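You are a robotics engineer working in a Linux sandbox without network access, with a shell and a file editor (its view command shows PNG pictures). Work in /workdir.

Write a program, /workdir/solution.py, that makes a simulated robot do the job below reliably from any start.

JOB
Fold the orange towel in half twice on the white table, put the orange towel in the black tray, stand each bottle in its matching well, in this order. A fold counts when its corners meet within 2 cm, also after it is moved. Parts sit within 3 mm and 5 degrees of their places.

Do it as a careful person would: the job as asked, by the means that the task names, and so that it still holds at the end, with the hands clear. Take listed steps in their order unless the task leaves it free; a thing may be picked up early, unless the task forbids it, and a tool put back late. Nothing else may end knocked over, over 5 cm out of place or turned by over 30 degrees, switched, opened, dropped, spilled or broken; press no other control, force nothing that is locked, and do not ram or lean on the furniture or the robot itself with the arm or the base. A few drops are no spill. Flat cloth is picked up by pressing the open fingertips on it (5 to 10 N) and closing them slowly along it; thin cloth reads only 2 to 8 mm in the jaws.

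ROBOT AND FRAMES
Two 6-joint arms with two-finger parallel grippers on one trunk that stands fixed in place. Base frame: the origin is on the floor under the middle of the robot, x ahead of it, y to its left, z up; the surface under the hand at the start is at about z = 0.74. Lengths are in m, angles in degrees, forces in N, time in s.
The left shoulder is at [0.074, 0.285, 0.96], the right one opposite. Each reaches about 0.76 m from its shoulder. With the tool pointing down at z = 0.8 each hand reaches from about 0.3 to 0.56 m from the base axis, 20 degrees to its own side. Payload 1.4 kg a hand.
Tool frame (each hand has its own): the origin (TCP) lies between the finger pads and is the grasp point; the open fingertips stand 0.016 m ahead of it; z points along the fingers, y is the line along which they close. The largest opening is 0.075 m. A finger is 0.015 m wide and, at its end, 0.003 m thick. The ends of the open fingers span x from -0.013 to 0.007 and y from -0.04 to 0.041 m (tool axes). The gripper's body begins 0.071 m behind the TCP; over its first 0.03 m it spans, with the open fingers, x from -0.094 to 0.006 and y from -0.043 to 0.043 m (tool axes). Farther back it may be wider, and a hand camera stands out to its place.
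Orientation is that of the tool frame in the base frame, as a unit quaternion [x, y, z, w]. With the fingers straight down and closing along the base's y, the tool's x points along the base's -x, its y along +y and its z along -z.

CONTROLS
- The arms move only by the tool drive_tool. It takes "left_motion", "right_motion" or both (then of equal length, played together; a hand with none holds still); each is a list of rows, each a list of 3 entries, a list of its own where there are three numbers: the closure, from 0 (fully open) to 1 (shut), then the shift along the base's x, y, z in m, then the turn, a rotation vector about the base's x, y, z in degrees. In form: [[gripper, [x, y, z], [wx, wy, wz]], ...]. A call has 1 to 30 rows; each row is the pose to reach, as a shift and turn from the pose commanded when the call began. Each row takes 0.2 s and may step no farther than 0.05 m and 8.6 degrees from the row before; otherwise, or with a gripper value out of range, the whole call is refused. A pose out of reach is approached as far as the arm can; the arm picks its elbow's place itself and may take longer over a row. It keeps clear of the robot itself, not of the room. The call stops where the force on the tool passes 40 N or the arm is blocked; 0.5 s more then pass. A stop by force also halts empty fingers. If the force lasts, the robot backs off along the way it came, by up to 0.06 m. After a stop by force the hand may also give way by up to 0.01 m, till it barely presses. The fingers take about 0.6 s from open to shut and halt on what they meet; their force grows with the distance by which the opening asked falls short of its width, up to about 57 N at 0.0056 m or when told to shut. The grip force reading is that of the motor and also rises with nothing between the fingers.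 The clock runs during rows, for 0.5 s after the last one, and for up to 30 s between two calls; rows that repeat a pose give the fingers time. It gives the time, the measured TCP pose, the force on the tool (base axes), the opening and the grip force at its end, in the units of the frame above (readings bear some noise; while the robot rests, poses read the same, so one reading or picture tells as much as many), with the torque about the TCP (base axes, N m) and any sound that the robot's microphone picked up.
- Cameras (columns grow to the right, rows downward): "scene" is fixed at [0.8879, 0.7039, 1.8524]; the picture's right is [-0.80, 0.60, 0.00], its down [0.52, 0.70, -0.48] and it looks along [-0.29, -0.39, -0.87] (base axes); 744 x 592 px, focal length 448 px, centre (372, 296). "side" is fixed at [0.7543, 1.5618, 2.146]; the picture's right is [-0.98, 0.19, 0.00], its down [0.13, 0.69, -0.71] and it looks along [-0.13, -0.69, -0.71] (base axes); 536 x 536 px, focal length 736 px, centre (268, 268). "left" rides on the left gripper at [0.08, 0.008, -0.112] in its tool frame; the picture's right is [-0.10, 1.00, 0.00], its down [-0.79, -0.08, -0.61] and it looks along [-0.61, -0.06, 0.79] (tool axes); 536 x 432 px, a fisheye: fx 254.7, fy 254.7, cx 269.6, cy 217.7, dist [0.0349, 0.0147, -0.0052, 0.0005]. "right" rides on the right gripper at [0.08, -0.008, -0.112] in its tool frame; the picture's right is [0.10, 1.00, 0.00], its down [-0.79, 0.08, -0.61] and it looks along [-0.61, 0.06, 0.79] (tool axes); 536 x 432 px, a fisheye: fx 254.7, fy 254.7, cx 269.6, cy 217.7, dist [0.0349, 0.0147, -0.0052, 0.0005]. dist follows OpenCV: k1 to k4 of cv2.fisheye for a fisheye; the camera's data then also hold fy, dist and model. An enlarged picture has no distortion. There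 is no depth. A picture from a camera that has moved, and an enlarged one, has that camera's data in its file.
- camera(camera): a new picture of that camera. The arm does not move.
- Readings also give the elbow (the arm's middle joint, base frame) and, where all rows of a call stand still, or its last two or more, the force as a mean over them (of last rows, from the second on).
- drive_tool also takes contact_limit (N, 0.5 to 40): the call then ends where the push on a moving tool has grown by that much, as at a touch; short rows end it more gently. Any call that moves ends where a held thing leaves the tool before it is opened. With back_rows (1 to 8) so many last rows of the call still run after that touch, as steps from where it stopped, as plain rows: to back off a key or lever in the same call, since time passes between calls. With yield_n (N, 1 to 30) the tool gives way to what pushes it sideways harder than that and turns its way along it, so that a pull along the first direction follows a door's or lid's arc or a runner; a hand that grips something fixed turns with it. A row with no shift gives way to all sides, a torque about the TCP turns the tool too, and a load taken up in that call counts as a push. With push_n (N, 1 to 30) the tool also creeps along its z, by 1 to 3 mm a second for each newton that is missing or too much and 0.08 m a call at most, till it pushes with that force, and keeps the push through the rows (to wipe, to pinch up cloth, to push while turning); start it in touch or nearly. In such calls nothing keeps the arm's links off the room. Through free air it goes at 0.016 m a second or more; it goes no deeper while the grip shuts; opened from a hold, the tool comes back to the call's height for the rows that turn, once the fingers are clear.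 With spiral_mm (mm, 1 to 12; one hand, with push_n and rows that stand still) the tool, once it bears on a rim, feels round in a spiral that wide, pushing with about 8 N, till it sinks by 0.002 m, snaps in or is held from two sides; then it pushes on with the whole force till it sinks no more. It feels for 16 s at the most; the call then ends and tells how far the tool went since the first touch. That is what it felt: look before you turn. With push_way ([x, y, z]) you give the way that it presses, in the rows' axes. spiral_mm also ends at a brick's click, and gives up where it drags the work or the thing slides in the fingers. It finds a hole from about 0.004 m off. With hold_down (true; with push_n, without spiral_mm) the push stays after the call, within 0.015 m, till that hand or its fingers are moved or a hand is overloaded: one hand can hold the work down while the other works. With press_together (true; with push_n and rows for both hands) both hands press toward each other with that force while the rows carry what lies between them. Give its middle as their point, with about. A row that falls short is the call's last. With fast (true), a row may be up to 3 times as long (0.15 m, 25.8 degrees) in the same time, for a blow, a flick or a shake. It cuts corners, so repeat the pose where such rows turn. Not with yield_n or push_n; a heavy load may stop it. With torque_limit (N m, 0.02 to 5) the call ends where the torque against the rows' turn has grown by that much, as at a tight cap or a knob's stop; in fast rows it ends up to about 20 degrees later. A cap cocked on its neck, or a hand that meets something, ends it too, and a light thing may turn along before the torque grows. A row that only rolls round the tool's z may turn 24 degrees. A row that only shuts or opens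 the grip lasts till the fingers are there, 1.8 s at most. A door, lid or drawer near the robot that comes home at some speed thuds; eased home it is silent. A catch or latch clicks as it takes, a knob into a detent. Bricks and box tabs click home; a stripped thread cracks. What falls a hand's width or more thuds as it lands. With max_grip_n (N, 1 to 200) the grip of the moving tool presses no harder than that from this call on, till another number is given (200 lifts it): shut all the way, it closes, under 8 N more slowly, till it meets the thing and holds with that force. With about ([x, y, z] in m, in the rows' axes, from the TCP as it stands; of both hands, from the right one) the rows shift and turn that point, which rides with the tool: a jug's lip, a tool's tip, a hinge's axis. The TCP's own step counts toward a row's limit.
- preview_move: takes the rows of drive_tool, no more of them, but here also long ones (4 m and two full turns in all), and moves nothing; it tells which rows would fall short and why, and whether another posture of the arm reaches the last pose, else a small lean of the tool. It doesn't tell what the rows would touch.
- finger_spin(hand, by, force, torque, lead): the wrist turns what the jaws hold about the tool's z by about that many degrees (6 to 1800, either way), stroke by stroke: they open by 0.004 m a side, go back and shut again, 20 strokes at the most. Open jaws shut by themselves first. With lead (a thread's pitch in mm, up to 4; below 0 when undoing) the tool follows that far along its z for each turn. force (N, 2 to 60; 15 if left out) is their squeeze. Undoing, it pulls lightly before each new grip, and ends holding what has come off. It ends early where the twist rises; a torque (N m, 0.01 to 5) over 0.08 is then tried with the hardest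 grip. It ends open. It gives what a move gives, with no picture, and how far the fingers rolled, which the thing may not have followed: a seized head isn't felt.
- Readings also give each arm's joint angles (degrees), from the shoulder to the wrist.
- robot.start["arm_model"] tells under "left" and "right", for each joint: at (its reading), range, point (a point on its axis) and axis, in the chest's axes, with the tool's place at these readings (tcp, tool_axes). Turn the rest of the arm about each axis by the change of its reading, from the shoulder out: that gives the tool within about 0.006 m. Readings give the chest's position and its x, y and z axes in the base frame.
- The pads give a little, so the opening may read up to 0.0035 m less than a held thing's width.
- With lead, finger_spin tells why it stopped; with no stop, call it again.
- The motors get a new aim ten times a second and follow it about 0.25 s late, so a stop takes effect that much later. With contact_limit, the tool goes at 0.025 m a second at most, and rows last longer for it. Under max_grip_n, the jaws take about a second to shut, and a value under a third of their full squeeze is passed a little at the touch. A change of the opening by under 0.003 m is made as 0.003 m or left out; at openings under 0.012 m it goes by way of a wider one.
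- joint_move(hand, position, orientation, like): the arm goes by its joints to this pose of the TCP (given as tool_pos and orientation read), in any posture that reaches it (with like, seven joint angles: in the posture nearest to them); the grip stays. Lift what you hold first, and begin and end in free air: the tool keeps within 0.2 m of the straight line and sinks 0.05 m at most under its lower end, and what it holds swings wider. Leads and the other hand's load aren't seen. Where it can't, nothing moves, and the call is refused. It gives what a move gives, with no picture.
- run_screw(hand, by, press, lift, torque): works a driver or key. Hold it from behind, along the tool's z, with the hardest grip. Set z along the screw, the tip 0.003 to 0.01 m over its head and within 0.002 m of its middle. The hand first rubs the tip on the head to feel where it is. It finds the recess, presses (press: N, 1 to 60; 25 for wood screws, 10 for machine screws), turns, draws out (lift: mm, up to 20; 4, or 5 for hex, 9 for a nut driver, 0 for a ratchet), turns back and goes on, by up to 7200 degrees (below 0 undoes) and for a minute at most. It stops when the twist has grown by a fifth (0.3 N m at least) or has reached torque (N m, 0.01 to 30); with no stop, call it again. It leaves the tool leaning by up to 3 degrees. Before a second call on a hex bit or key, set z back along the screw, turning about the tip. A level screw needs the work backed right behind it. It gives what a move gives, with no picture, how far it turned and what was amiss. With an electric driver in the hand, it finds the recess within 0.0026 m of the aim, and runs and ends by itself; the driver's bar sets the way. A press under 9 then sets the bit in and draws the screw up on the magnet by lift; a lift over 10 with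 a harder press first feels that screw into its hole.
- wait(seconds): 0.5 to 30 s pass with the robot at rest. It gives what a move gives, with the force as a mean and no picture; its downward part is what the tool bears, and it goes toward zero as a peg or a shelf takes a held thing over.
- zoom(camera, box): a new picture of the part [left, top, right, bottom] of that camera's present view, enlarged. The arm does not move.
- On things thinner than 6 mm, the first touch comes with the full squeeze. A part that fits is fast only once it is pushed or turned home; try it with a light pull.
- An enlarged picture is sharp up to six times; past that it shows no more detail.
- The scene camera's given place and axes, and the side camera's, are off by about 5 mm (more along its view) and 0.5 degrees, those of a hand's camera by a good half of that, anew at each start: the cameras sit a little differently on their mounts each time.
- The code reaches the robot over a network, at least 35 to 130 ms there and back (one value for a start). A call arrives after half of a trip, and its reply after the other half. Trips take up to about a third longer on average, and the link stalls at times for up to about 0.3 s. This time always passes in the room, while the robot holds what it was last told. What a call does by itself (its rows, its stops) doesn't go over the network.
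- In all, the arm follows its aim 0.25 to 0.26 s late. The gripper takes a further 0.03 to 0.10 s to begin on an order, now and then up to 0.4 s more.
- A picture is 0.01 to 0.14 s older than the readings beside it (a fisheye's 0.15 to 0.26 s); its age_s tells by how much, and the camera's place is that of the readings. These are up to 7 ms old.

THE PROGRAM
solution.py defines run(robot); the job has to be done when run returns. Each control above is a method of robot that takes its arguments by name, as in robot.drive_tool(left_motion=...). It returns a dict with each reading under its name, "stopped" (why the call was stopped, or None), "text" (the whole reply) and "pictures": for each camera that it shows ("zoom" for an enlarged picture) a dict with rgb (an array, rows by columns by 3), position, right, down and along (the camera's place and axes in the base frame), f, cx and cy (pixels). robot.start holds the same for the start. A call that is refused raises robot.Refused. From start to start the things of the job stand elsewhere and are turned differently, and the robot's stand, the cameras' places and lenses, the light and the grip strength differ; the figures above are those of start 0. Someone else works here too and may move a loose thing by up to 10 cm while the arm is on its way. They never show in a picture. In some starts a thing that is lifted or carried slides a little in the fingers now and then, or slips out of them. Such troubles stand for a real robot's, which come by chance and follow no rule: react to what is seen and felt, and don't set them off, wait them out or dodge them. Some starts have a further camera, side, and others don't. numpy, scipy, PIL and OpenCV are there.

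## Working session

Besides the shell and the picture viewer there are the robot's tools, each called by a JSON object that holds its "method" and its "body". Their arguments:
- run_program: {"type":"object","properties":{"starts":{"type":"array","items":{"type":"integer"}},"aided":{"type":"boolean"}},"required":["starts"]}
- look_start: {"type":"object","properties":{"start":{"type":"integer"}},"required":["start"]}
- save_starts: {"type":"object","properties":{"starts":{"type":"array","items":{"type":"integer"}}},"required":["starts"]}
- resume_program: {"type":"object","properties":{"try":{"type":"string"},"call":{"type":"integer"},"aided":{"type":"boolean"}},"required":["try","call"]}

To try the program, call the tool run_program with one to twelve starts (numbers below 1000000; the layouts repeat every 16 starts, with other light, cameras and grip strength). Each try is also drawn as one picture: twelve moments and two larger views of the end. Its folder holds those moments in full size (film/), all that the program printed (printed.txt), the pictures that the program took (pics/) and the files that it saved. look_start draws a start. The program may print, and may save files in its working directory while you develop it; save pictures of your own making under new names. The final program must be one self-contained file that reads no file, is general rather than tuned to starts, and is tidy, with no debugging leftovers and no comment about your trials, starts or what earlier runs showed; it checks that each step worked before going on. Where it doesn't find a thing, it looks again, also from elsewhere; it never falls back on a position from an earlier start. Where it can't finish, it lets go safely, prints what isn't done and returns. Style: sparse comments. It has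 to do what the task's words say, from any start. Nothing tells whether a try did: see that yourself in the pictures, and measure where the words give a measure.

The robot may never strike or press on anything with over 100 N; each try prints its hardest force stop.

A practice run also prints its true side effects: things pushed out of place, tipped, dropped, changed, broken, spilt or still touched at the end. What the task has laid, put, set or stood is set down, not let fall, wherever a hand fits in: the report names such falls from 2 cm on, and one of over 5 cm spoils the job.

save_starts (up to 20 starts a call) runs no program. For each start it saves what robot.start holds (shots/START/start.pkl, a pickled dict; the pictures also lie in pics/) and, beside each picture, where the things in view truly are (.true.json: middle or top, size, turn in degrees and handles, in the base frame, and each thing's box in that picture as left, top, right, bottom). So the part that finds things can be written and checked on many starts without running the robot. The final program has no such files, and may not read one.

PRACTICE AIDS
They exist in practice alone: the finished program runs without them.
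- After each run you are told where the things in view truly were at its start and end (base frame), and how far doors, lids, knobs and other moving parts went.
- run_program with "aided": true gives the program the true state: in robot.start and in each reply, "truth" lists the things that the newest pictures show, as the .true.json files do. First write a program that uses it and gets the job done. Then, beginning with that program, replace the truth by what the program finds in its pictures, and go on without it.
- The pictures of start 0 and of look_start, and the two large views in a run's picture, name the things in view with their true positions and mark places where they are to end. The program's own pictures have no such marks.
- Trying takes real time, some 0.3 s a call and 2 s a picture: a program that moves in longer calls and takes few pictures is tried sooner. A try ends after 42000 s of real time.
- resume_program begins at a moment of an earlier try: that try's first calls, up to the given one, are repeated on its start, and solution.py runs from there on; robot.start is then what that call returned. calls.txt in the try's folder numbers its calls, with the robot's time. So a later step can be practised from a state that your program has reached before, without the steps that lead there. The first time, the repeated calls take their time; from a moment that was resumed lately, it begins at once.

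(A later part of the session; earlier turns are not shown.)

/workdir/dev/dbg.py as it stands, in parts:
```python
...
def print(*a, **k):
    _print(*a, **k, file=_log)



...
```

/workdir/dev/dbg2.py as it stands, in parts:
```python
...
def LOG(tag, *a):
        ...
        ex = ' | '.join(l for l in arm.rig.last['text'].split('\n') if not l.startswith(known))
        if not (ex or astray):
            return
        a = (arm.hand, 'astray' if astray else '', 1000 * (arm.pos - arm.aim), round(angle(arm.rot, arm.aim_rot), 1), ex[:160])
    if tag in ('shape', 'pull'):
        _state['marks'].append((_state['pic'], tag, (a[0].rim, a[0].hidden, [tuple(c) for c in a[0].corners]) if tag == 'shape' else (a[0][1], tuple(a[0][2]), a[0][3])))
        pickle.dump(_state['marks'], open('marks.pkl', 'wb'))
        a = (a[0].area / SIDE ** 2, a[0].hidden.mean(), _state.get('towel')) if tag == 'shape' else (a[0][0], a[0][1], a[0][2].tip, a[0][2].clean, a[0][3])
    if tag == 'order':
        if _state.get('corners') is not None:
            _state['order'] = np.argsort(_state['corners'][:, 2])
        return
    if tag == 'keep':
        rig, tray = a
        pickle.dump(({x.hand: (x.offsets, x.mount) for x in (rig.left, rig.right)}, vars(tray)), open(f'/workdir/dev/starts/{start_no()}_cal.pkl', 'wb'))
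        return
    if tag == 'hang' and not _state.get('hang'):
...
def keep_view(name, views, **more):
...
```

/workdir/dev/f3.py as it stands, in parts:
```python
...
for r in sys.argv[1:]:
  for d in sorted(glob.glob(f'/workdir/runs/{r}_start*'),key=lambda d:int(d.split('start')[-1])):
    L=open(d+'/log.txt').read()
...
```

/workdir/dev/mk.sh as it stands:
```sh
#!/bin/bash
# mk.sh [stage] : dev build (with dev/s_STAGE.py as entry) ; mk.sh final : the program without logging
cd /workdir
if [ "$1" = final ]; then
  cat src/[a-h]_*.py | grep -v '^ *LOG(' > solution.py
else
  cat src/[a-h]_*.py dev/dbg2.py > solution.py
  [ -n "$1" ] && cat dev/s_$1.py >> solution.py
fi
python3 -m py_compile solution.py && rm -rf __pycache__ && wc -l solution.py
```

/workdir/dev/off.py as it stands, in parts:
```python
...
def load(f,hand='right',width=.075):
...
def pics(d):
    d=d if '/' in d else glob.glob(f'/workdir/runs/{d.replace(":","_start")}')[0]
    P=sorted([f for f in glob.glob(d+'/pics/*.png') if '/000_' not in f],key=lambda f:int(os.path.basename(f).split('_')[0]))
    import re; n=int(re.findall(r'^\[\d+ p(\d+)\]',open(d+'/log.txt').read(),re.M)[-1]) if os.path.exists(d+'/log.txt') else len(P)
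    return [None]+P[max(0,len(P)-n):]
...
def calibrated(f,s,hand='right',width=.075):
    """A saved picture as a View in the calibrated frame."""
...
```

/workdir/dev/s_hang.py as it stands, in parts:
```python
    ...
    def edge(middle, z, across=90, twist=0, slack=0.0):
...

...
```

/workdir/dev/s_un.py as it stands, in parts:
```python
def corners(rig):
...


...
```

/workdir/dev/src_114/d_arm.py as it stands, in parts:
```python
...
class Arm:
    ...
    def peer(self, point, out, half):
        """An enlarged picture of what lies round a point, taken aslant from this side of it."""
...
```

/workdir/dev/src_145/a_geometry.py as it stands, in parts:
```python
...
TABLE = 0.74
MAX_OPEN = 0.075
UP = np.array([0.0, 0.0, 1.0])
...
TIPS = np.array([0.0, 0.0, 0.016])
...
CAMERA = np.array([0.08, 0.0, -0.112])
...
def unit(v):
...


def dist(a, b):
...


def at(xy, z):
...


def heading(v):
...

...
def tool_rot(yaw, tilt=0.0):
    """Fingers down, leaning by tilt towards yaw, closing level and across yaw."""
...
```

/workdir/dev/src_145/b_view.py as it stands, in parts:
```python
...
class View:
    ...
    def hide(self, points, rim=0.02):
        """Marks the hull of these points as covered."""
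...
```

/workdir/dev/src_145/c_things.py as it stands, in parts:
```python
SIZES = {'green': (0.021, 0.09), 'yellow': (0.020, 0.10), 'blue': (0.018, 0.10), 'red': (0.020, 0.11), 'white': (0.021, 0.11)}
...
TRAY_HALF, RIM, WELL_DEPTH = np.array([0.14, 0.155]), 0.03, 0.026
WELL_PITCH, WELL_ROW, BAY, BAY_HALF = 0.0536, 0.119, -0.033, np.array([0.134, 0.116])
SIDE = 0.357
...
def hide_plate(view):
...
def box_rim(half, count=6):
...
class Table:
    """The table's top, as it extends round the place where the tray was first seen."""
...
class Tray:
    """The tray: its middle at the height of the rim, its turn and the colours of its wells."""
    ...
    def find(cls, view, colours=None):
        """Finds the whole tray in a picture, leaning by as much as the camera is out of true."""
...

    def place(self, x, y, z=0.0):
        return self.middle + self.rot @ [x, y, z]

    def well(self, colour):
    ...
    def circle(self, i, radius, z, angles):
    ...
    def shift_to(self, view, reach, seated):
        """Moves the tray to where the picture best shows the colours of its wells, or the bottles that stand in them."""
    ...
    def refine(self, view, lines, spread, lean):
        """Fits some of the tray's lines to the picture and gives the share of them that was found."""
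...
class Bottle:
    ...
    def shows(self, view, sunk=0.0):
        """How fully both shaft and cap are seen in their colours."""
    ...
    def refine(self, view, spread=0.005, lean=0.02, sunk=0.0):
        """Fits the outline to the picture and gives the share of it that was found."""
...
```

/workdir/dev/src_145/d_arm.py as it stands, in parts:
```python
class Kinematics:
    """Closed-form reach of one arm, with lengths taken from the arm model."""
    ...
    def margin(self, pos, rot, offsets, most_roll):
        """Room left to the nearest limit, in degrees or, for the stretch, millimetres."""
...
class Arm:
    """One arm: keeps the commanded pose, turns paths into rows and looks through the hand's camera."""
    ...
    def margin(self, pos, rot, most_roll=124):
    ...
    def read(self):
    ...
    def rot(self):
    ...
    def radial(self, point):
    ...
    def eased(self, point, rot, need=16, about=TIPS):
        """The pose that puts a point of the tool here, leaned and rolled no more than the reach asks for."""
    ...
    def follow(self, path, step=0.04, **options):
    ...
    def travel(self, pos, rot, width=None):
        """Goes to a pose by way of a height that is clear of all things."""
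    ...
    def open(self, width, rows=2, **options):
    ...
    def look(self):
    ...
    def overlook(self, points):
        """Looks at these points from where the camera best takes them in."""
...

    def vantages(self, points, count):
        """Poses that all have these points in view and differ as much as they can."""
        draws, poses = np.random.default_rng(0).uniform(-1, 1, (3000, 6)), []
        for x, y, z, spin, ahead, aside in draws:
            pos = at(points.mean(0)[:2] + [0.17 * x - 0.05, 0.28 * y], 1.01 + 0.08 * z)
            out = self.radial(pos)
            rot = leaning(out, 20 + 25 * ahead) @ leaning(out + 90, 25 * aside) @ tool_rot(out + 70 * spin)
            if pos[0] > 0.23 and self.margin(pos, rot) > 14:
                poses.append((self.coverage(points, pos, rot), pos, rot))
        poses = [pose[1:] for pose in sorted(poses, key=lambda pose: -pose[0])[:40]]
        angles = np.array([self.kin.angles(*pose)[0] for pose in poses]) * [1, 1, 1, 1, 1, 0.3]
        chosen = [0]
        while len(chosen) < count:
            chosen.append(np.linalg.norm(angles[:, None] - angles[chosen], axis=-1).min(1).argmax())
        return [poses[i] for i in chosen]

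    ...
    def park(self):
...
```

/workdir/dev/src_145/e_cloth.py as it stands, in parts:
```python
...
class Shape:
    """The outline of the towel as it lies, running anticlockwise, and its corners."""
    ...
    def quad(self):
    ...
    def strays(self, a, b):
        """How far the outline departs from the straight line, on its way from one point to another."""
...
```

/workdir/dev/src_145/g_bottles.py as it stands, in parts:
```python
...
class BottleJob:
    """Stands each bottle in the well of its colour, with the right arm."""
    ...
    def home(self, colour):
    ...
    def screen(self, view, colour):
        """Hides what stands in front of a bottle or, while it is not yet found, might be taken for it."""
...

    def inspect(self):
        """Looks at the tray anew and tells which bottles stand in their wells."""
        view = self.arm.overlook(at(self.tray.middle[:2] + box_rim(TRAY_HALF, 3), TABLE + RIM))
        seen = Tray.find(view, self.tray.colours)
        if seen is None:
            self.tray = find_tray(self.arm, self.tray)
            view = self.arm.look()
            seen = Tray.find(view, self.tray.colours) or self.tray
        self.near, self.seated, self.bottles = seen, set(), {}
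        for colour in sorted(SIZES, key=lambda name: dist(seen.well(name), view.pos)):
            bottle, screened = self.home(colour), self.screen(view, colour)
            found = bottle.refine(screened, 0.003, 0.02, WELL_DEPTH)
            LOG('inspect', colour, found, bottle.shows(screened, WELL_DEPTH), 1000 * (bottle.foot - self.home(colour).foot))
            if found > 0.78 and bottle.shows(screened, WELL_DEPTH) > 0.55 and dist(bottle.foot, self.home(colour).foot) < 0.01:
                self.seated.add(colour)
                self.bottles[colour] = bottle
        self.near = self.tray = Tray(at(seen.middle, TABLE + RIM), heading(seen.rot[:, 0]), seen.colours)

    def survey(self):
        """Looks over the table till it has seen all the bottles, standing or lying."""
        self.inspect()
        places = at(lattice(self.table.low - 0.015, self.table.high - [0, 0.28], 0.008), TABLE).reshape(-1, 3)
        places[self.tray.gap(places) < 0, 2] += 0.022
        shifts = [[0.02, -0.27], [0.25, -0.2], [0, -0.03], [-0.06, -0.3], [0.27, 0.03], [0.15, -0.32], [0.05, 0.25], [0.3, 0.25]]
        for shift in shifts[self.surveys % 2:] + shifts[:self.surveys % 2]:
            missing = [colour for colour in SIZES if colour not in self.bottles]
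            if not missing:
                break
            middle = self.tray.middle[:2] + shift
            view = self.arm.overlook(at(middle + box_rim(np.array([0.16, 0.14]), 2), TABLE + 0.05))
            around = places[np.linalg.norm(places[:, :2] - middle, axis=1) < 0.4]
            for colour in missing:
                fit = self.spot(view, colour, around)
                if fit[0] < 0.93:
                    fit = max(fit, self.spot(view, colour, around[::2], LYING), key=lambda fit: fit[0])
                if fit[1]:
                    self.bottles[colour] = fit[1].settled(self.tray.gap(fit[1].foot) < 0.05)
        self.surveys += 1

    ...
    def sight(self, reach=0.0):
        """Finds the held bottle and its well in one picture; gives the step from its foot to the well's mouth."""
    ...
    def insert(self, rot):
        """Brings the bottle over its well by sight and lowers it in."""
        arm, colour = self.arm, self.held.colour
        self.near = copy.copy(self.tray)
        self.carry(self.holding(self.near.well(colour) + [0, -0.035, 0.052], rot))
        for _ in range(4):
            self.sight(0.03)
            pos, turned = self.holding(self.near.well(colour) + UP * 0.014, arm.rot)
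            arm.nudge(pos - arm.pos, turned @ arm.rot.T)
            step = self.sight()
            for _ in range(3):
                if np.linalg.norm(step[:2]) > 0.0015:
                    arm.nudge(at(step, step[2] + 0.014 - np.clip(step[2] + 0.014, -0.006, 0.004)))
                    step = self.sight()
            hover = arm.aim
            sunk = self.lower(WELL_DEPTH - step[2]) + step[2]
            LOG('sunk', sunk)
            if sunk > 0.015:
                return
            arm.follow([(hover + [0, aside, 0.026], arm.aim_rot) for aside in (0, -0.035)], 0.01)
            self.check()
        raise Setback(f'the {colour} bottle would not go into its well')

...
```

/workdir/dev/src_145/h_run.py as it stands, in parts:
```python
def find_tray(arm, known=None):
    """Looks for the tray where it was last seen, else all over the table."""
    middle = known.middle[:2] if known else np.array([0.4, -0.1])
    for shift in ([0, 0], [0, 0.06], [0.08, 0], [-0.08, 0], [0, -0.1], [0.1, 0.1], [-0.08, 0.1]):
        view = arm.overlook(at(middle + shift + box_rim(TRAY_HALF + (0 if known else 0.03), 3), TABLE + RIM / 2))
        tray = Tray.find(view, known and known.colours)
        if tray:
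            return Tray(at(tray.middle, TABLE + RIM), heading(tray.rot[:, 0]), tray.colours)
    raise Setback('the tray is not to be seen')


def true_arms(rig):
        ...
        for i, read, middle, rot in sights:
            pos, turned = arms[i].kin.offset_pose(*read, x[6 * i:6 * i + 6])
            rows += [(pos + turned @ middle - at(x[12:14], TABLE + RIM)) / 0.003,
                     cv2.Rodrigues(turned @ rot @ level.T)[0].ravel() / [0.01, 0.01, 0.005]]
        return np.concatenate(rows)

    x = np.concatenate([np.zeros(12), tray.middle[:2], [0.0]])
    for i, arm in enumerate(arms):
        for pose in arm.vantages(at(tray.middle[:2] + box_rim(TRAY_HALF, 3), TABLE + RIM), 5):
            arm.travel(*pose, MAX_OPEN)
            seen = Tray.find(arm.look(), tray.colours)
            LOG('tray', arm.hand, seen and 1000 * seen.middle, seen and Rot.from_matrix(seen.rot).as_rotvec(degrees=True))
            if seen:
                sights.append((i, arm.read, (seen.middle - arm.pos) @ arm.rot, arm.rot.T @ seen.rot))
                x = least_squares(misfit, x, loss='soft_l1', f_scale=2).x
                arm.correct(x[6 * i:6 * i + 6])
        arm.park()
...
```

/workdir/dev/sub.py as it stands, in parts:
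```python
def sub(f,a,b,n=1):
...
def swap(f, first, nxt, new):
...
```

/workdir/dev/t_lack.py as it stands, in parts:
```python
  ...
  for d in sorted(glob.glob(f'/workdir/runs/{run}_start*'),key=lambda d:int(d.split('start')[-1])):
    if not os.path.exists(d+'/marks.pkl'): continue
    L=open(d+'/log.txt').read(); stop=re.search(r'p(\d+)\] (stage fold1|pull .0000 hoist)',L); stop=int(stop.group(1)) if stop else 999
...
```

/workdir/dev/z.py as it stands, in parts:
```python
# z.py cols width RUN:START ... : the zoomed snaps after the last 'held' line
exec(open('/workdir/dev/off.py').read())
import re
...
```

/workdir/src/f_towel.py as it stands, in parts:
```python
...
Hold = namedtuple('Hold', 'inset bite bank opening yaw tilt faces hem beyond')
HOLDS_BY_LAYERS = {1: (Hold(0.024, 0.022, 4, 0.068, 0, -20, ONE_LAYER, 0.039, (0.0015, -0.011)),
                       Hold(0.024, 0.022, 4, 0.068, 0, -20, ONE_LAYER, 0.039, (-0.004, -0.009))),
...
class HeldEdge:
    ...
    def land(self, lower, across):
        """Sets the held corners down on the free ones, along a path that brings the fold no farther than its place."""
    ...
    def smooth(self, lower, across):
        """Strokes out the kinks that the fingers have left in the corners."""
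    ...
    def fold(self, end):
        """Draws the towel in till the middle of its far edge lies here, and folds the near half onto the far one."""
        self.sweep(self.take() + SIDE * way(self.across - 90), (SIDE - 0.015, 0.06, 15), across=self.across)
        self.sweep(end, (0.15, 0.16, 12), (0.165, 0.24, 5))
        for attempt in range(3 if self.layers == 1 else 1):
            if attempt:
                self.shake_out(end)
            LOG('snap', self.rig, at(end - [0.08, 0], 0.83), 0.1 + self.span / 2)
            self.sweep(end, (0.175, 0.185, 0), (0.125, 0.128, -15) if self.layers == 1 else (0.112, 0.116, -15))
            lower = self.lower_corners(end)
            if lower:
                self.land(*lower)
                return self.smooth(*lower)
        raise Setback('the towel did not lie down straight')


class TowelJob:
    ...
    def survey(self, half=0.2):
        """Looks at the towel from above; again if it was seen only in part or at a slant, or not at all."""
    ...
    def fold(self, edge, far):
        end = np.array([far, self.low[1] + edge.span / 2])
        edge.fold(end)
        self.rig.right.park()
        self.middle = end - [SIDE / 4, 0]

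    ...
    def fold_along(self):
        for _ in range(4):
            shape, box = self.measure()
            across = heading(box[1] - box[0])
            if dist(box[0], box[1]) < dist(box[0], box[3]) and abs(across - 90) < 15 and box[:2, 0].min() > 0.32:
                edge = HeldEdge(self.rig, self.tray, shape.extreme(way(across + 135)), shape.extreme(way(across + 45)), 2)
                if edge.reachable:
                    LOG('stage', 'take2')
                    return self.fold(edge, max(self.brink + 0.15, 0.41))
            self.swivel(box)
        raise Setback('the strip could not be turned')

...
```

View /tmp/m.png

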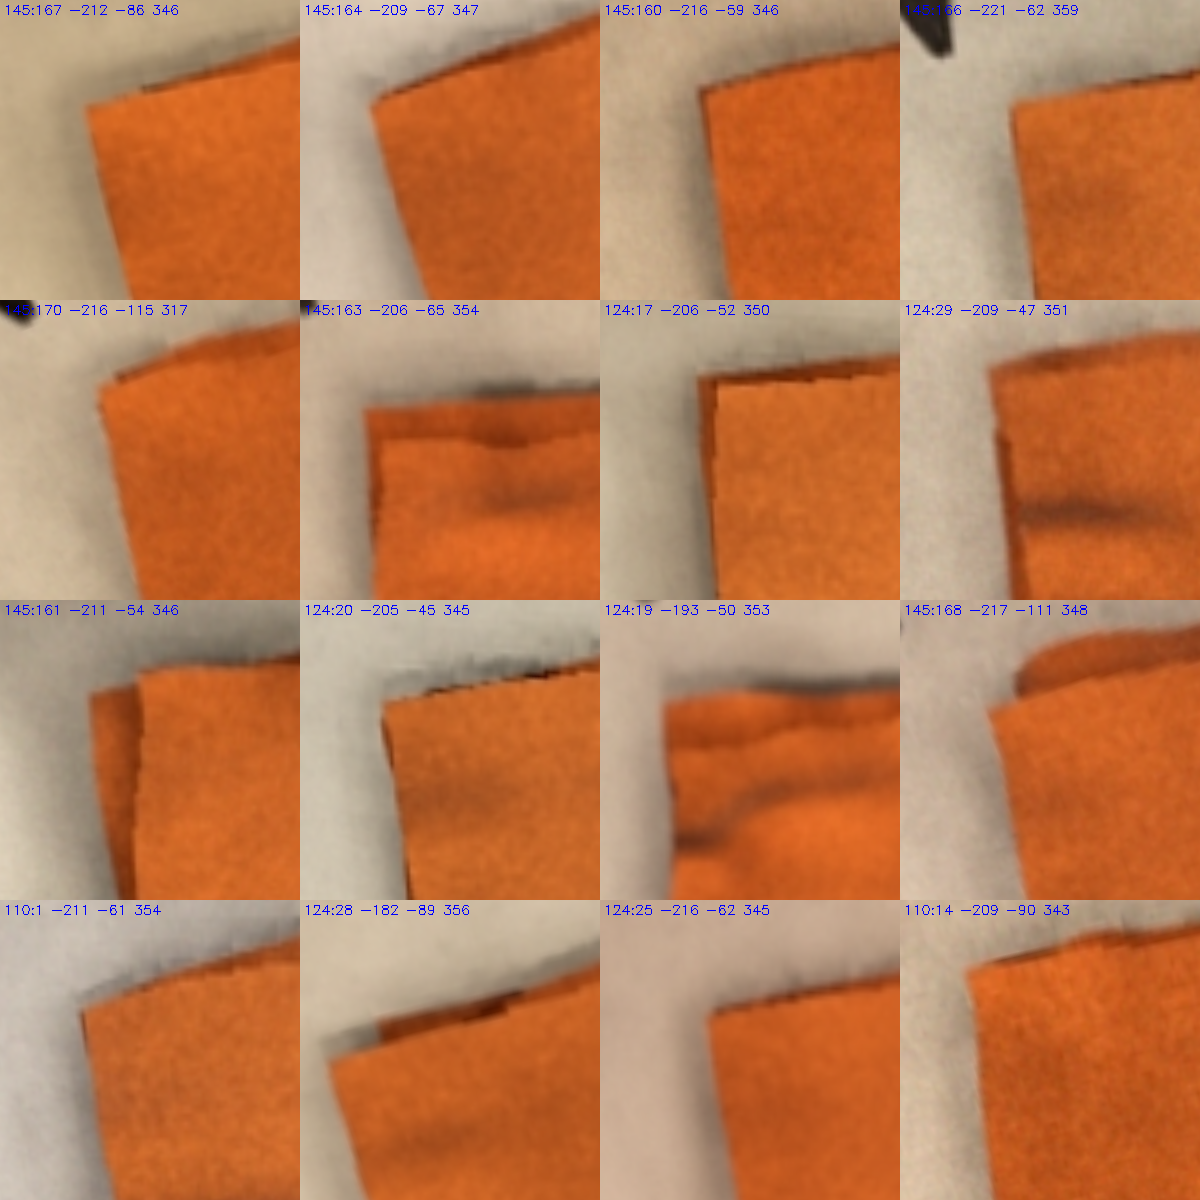

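```bash
cd /workdir && cat > dev/f4.py <<'E'
# f4.py RUNS: flatness measures at the start of fold 1 against the truth and the result
exec(open('/workdir/dev/off.py').read())
import re,ast
rows=[]
for r in sys.argv[1:]:
  for d in glob.glob(f'/workdir/runs/{r}_start*'):
    L=open(d+'/log.txt').read(); M=pickle.load(open(d+'/marks.pkl','rb'))
    for m in re.finditer(r'p(\d+)\] shape (\S+) \S+ \(\(\((.*)\)\) \S+\)\n.*stage fold1',L):
      n=int(m.group(1)); rim,hid,_=[x[2] for x in M if x[0]==n and x[1]=='shape'][-1]
      sh=Shape(rim,hid,float(m.group(2))*SIDE**2); c=list(sh.quad.values())
      T=np.array([[float(v) for v in p.split()] for p in m.group(3).split(') (')])
      T=np.array([T[np.linalg.norm(T-1000*k.tip,axis=1).argmin()] for k in c])
      S=L[m.end():].split('stage fold_')[0]; R=re.findall(r'snap \(.*?\) \((.*?)\) \(.*?\) \((.*?)\)',S)
      pulls=L[:m.end()].count('] pull')
      sides=[1000*dist(a.tip,b.tip) for a,b in zip(c,c[1:]+c[:1])]; st=[1000*sh.strays(b.tip,a.tip) for a,b in zip(c,c[1:]+c[:1])]
      ts=np.linalg.norm(T-np.roll(T,-1,0),axis=1)
      rows.append((ts.min(),f"{d[14:].replace('_start',':'):8} n{pulls:2} area {m.group(2)[:4]} true {' '.join(f'{v:.0f}' for v in ts)} seen {' '.join(f'{v:.0f}' for v in sides)} stray {' '.join(f'{v:2.0f}' for v in st)} | {R[-1] if R else ''}"))
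for r in sorted(rows): print(r[1])
E
python3 dev/f4.py 110 124 145
```

```text
145:161  n25 area 0.88 true 350 312 345 346 seen 347 330 333 346 stray 16  8 11  4 | ('-2 -10 5', '11 -23 24')
124:16   n 3 area 0.91 true 354 356 337 335 seen 354 344 331 330 stray 15 12 14 15 | ('9 5 0', '2 -13 14')
145:169  n 6 area 0.90 true 337 355 356 343 seen 333 342 348 338 stray 11 10  4  8 | ('-2 -8 18', '3 -13 16')
110:10   n 8 area 0.90 true 343 357 359 337 seen 334 345 339 330 stray  5  9  6 13 | ('1 -8 11', '2 -10 6')
145:171  n 3 area 0.92 true 355 339 337 341 seen 353 338 327 333 stray 12 10  7  7 | ('-13 -4 14', '1 -17 16')
145:162  n21 area 0.93 true 341 359 358 338 seen 337 349 348 333 stray  6 10  9  8 | ('-3 -1 20', '0 -10 6')
145:168  n 4 area 0.90 true 339 342 343 357 seen 336 333 337 358 stray  5  5 10  6 | ('3 3 16', '-5 -9 12')
110:14   n 3 area 0.94 true 349 354 339 349 seen 350 346 336 348 stray  6 13 10  6 | ('10 4 12', '-6 -9 13')
145:166  n 3 area 0.93 true 357 357 350 342 seen 351 351 339 334 stray  8 10  7  9 | ('-1 -6 12', '0 -13 16')
110:2    n14 area 0.94 true 342 357 358 343 seen 339 359 356 341 stray 10 10  5  9 | ('-3 -1 14', '-2 -8 11')
124:21   n10 area 1.04 true 344 357 354 342 seen 352 378 370 372 stray  8  5  9  7 | ('1 -4 9', '2 -9 11')
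110:1    n19 area 0.93 true 342 342 355 359 seen 342 338 346 348 stray  5  3  8  3 | ('-20 -4 8', '1 -11 12')
145:164  n12 area 0.88 true 358 342 348 351 seen 349 329 335 341 stray  6  8  9  3 | ('-1 -9 6', '-5 -16 17')
124:28   n15 area 0.94 true 355 352 343 348 seen 355 354 334 344 stray  6 11 12  8 | ('-20 -2 9', '-8 -18 20')
124:24   n 7 area 0.94 true 356 358 344 350 seen 351 356 337 348 stray  3  9 10  6 | ('-4 -2 11', '-3 -9 11')
110:12   n 4 area 0.95 true 356 350 344 352 seen 352 359 335 346 stray  4  7  9  4 | ('0 3 13', '-2 -14 13')
124:25   n 6 area 0.92 true 352 345 352 348 seen 347 334 342 337 stray  8  3  9  6 | ('-4 -5 19', '-5 -14 20')
145:167  n 4 area 0.96 true 357 355 345 351 seen 355 352 339 355 stray  5 10 10  5 | ('-7 0 7', '2 -13 13')
124:22   n11 area 0.93 true 359 345 348 358 seen 352 332 336 348 stray 10  6  7  7 | ('-3 -5 15', '-5 -16 16')
145:163  n 4 area 0.93 true 345 351 351 357 seen 341 342 347 357 stray  4  4  9  2 | ('-1 -6 11', '-2 -11 12')
110:4    n12 area 0.94 true 356 359 348 345 seen 352 348 336 344 stray  8  7 10  4 | ('-6 -3 8', '2 -17 8')
124:20   n16 area 0.94 true 359 345 346 359 seen 357 338 334 352 stray  7  5 13  6 | ('-13 -8 7', '-6 -19 22')
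145:160  n 4 area 0.95 true 355 356 351 346 seen 351 354 341 337 stray 13  7  7  8 | ('-8 -1 6', '3 -17 10')
110:7    n 4 area 0.94 true 358 357 346 351 seen 351 349 339 348 stray  6 10 10  6 | ('0 -1 15', '2 -16 11')
110:3    n 4 area 0.93 true 358 346 347 357 seen 351 336 338 352 stray  7  5  9  4 | ('-8 -2 12', '-6 -12 14')
110:9    n10 area 0.94 true 352 353 346 351 seen 351 344 333 341 stray  5 14  5  6 | ('-10 -9 14', '2 -14 18')
145:170  n 5 area 0.94 true 358 357 347 351 seen 352 348 340 347 stray  6 10  9  6 | ('-1 1 8', '2 -11 10')
124:29   n 6 area 0.94 true 357 351 347 347 seen 359 340 334 328 stray 13  4  8 13 | ('-10 -11 1', '6 -18 16')
124:19   n13 area 0.94 true 357 358 347 348 seen 356 349 340 345 stray  6  7  7  8 | ('-5 -6 8', '3 -17 17')
124:30   n 3 area 0.93 true 348 356 351 350 seen 346 348 344 346 stray  5 11  7  6 | ('1 -1 8', '-2 -12 10')
110:15   n 4 area 0.94 true 355 350 349 355 seen 350 338 341 356 stray  7  5 11  3 | ('-3 -3 4', '-1 -11 14')
124:21   n64 area 1.09 true 353 350 350 353 seen 359 387 370 388 stray  2  4  7  7 | ('-2 -4 8', '9 -11 5')
124:31   n 3 area 0.96 true 355 356 352 350 seen 349 351 347 347 stray  5  9  6  6 | ('-5 -2 8', '-8 -15 23')
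145:165  n 3 area 0.93 true 359 358 351 350 seen 352 348 338 335 stray  8  7  3  5 | ('-5 -5 16', '-14 -11 10')
124:17   n 3 area 0.97 true 354 354 351 351 seen 355 351 342 342 stray  9 11  6  6 | ('-4 -7 4', '4 -15 19')
110:11   n 4 area 0.94 true 356 356 352 352 seen 356 345 342 344 stray  8  7  5  5 | ('-1 1 16', '-5 -8 14')
```

```bash
cd /workdir && awk '/def unfurling/,/def next_pull/' src/f_towel.py
```

```text
    def unfurling(self, shape, pulled):
        """Corners worth dragging while the towel is rumpled, each with its goal, the best first."""
        corners = dict(shape.quad, L=shape.extreme(way(90)))
        goals = {'NR': [0, 0.035], 'NL': [0.02, 0.51], 'FL': [0.36, 0.5], 'FR': [SIDE + 0.03, 0.02], 'L': [0.28, 0.52]}
        if not pulled and shape.area < 0.5 * SIDE ** 2:
            wishes = [('L', 0.1)]
        elif corners['NR'].clean < 0.3:
            wishes = [('FL', 0.09), ('NR', 0.05)]
        elif corners['NL'].clean < 0.3:
            wishes = [('NR', 0.14), ('FR', 0.09), ('NL', 0.06)]
        else:
            wishes = [('NR', 0.06), ('FR', 0.09), ('NL', 0.12)]
        spent = pulled[-2:] if set(pulled[-2:]) in ({'NR', 'FL'}, {'NL', 'FR'}) else pulled[-1:]
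        for name, least in wishes + [(name, 0.04) for name in ('FL', 'FR', 'NR', 'NL', 'L')]:
            corner, goal = corners[name], self.low + goals[name]
            if name not in spent and dist(goal, corner.tip) > least and unit(goal - corner.tip) @ corner.out > -0.2:
                yield name, corner, goal

    def tautening(self, shape, pulled, choosy):
        """As unfurling, for a towel that is nearly flat; it is drawn only about along a diagonal, as any other pull pleats it."""
        corners, pulls = shape.quad, []
        across = dict(zip(corners, np.roll([c.tip for c in corners.values()], 2, 0)))
        lacks = {name: SIDE * 2 ** 0.5 - 0.015 - dist(c.tip, across[name]) for name, c in corners.items()}
        for name, corner in corners.items():
            if corner.clean > 0.25 and not (choosy and (name in pulled[-1:] or not shape.flat and lacks[name] < max(lacks.values()) - 0.008)):
                out = unit(corner.tip - across[name])
                place = self.low + [0.005, -0.008] + SIDE / 2 * (1 + 2 ** 0.5 * way(DIAGONALS[name]))
                along = max((place - corner.tip) @ out, 0.03 if shape.flat else 0.035 + max(lacks[name], 0.01) * 0.8 + 0.005 * np.clip(len(pulled) - 5, 0, 8))
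                aside = np.clip((place - corner.tip) @ way(heading(out) + 90), -0.7 * along, 0.7 * along)
                goal = corner.tip + along * out + aside * way(heading(out) + 90)
                pulls.append((dist(goal, place) + 0.05 * pulled[-4:].count(name), name, corner, goal))
        return [pull[1:] for pull in sorted(pulls, key=lambda pull: pull[0])]

    def within_reach(self, goal):
        base, goal = self.rig.left.kin.base, np.clip(goal, self.least, self.table.high - 0.03)
        return base + unit(goal - base) * min(dist(goal, base), 0.7)

    def next_pull(self, shape, pulled):
```

```bash
cd /workdir && cat dev/sub.py && python3 - <<'E'
exec(open('dev/sub.py').read())
swap('g', "    def inspect(self):", "    def survey(self):", '''    def stock(self, view, tray):
        """The bottles that the picture shows in the wells of this tray."""
        self.near, self.seated, self.bottles = tray, set(), {}
        for colour in sorted(SIZES, key=lambda name: dist(tray.well(name), view.pos)):
            bottle, screened = self.home(colour), self.screen(view, colour)
            found = bottle.refine(screened, 0.003, 0.02, WELL_DEPTH)
            LOG('inspect', colour, found, bottle.shows(screened, WELL_DEPTH), 1000 * (bottle.foot - self.home(colour).foot))
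            if found > 0.78 and bottle.shows(screened, WELL_DEPTH) > 0.55 and dist(bottle.foot, self.home(colour).foot) < 0.01:
                self.seated.add(colour)
                self.bottles[colour] = bottle
        return self.bottles

    def inspect(self):
        """Looks at the tray anew and notes which bottles stand in their wells; as they hide part of it, its last place is tried too."""
        view, known = self.arm.overlook(self.tray.outline), copy.copy(self.tray)
        known.shift_to(view, 0.02, [self.home(name) for name in self.seated])
        known.refine(view, known.sides(view), 0.004, 0.02)
        seen = Tray.find(view, known.colours)
        tray, self.bottles = max(((tray, self.stock(view, tray)) for tray in (seen, known) if tray), key=lambda pair: len(pair[1]))
        self.seated = set(self.bottles)
        self.near = self.tray = tray.levelled() if seen or self.seated else find_tray(self.arm, self.tray)

''')
sub('g', """            for colour in missing:
                fit = self.spot""", """            for colour in missing:
                view.hide(self.tray.circle(self.tray.colours.index(colour), WELL_PITCH / 2, 0, np.arange(0, 360, 30)), 0.002)
                fit = self.spot""")
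sub('g', """        for _ in range(4):
            self.sight(0.03)
""", """        for aside in np.outer((0, 0, 0.003, -0.003, 0), unit(at(-rot[:, 0], 0))):
            self.sight(0.03)
""")
sub('g', """            step = self.sight()
            for _ in range(3):""", """            step = self.sight() + aside
            for _ in range(3):""")
sub('g', """                    step = self.sight()
            hover""", """                    step = self.sight() + aside
            hover""")
sub('g', "arm.follow([(hover + [0, aside, 0.026], arm.aim_rot) for aside in (0, -0.035)], 0.01)", "arm.follow([(hover + [0, y, 0.026], arm.aim_rot) for y in (0, -0.035)], 0.01)")
sub('c', '''    def place(self, x, y, z=0.0):''', '''    def levelled(self):
        return Tray(at(self.middle, TABLE + RIM), heading(self.rot[:, 0]), self.colours)

    @property
    def outline(self):
        return at(self.middle[:2] + box_rim(TRAY_HALF, 3), TABLE + RIM)

    def place(self, x, y, z=0.0):''')
sub('h', "return Tray(at(tray.middle, TABLE + RIM), heading(tray.rot[:, 0]), tray.colours)", "return tray.levelled()")
sub('h', "arm.vantages(at(tray.middle[:2] + box_rim(TRAY_HALF, 3), TABLE + RIM), 5)", "arm.vantages(tray.outline, 5)")
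sub('f', "ONE_LAYER, 0.039, (0.0015, -0.011))", "ONE_LAYER, 0.039, (0.0025, -0.014))")
sub('d', '''    def vantages(self, points, count):''', '''    def peer(self, point):
        """Looks straight down on a point from close by."""
        self.travel(*self.eased(at(point, TABLE + 0.21), tool_rot(self.radial(point) - 90, -15), about=CAMERA), MAX_OPEN)
        return self.look()

    def vantages(self, points, count):''')
sub('f', """                self.land(*lower)
                return self.smooth(*lower)
""", """                self.land(*lower)
                self.smooth(*lower)
                return lower
""")
sub('f', """        edge.fold(end)
        self.rig.right.park()
""", """        corners, across = edge.fold(end)
        self.rig.right.park()
        for arm, tip in corners.items():
            view = self.rig.left.peer(tip)
            LOG('peer', view, tip, across - 90 - 45 * edge.sign[arm], edge.layers, self.rig.left.floor)
""")
s=open('dev/dbg2.py').read()
s=s.replace("    if tag == 'order':", "    if tag == 'peer':\n        keep_view('peer', [a[0]], args=a[1:])\n        a = a[1:]\n    if tag == 'order':")
open('dev/dbg2.py','w').write(s)
E
cat > /tmp/t.py <<'E'
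exec(open('/workdir/dev/off.py').read())
import re,types
for s,n in ((165,108),(165,110),(162,None),(170,None),(160,None)):
    L=open(f'/workdir/runs/145_start{s}/log.txt').read()
    n=n or int(re.findall(r'p(\d+)\] inspect',L)[-1])
    v=calibrated(pics(f'145:{s}')[n],s); hide_plate(v)
    arm=types.SimpleNamespace(overlook=lambda p:v)
    j=BottleJob(types.SimpleNamespace(right=arm),v.tray,Table(v.tray)); j.seated=set(SIZES)
    t=time.time(); j.inspect(); print(s,n,j.seated,j.tray.middle,round(time.time()-t,1))
st=pickle.load(open('/workdir/dev/starts/168.pkl','rb'))
a=Arm.__new__(Arm); a.kin=Kinematics(st['arm_model']['left'],np.array([0,0,.96])); a.offsets=np.zeros(6)
for p in ((.42,.03),(.53,.03),(.44,.18),(.44,.54),(.53,.49),(.44,.35),(.53,.2)):
    p=np.array(p); pos,rot=a.eased(at(p,TABLE+.21),tool_rot(a.radial(p)-90,-15),about=CAMERA); print(p,pos,(pos+rot@TIPS)[2]-abs(rot[2,1])*.04,round(a.margin(pos,rot)),(-UP@rot))
E
python3 /tmp/t.py
```

```text
def sub(f,a,b,n=1):
    f=f if '/' in f else __import__('glob').glob(f'/workdir/src/{f}_*.py')[0]
    s=open(f).read(); assert s.count(a)>=1,(f,a); open(f,'w').write(s.replace(a,b) if n==0 else s.replace(a,b,n))


def swap(f, first, nxt, new):
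    f=__import__('glob').glob(f'/workdir/src/{f}_*.py')[0]
    s=open(f).read(); a=s.index(first); b=s.index(nxt,a+1) if nxt else len(s)
    open(f,'w').write(s[:a]+new+s[b:])
165 108 {'white', 'yellow', 'red', 'green', 'blue'} [ 0.3231 -0.1699  0.77  ] 0.6
165 110 {'white', 'yellow', 'red', 'green', 'blue'} [ 0.3229 -0.1691  0.77  ] 0.7
162 168 {'white', 'yellow', 'red', 'green', 'blue'} [ 0.3233 -0.0237  0.77  ] 0.7
170 117 {'white', 'yellow', 'red', 'green', 'blue'} [ 0.3238 -0.0313  0.77  ] 0.7
160 117 {'white', 'yellow', 'red', 'green', 'blue'} [ 0.3742 -0.128   0.77  ] 0.7
[0.42 0.03] [ 0.391  -0.0086  0.8211] 0.8056559706268092 24 [-0.2588  0.      0.9659]
[0.53 0.03] [ 0.5652 -0.0459  0.8407] 0.8063925501292152 18 [-0.2195 -0.5299  0.8192]
[0.44 0.18] [0.4255 0.134  0.8211] 0.8056559706268092 33 [-0.2588  0.      0.9659]
[0.44 0.54] [0.4658 0.4992 0.8211] 0.8056559706268092 24 [-0.2588  0.      0.9659]
[0.53 0.49] [0.5729 0.4553 0.8239] 0.8004937663556658 19 [-0.2532 -0.2079  0.9448]
[0.44 0.35] [0.4463 0.3021 0.8211] 0.8056559706268092 35 [-0.2588  0.      0.9659]
[0.53 0.2 ] [0.52   0.1528 0.8211] 0.8056559706268092 16 [-0.2588  0.      0.9659]
```

```bash
cd /workdir && bash dev/mk.sh && rm -rf dev/src_146 && cp -r src dev/src_146
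```

```text
2142 solution.py
```

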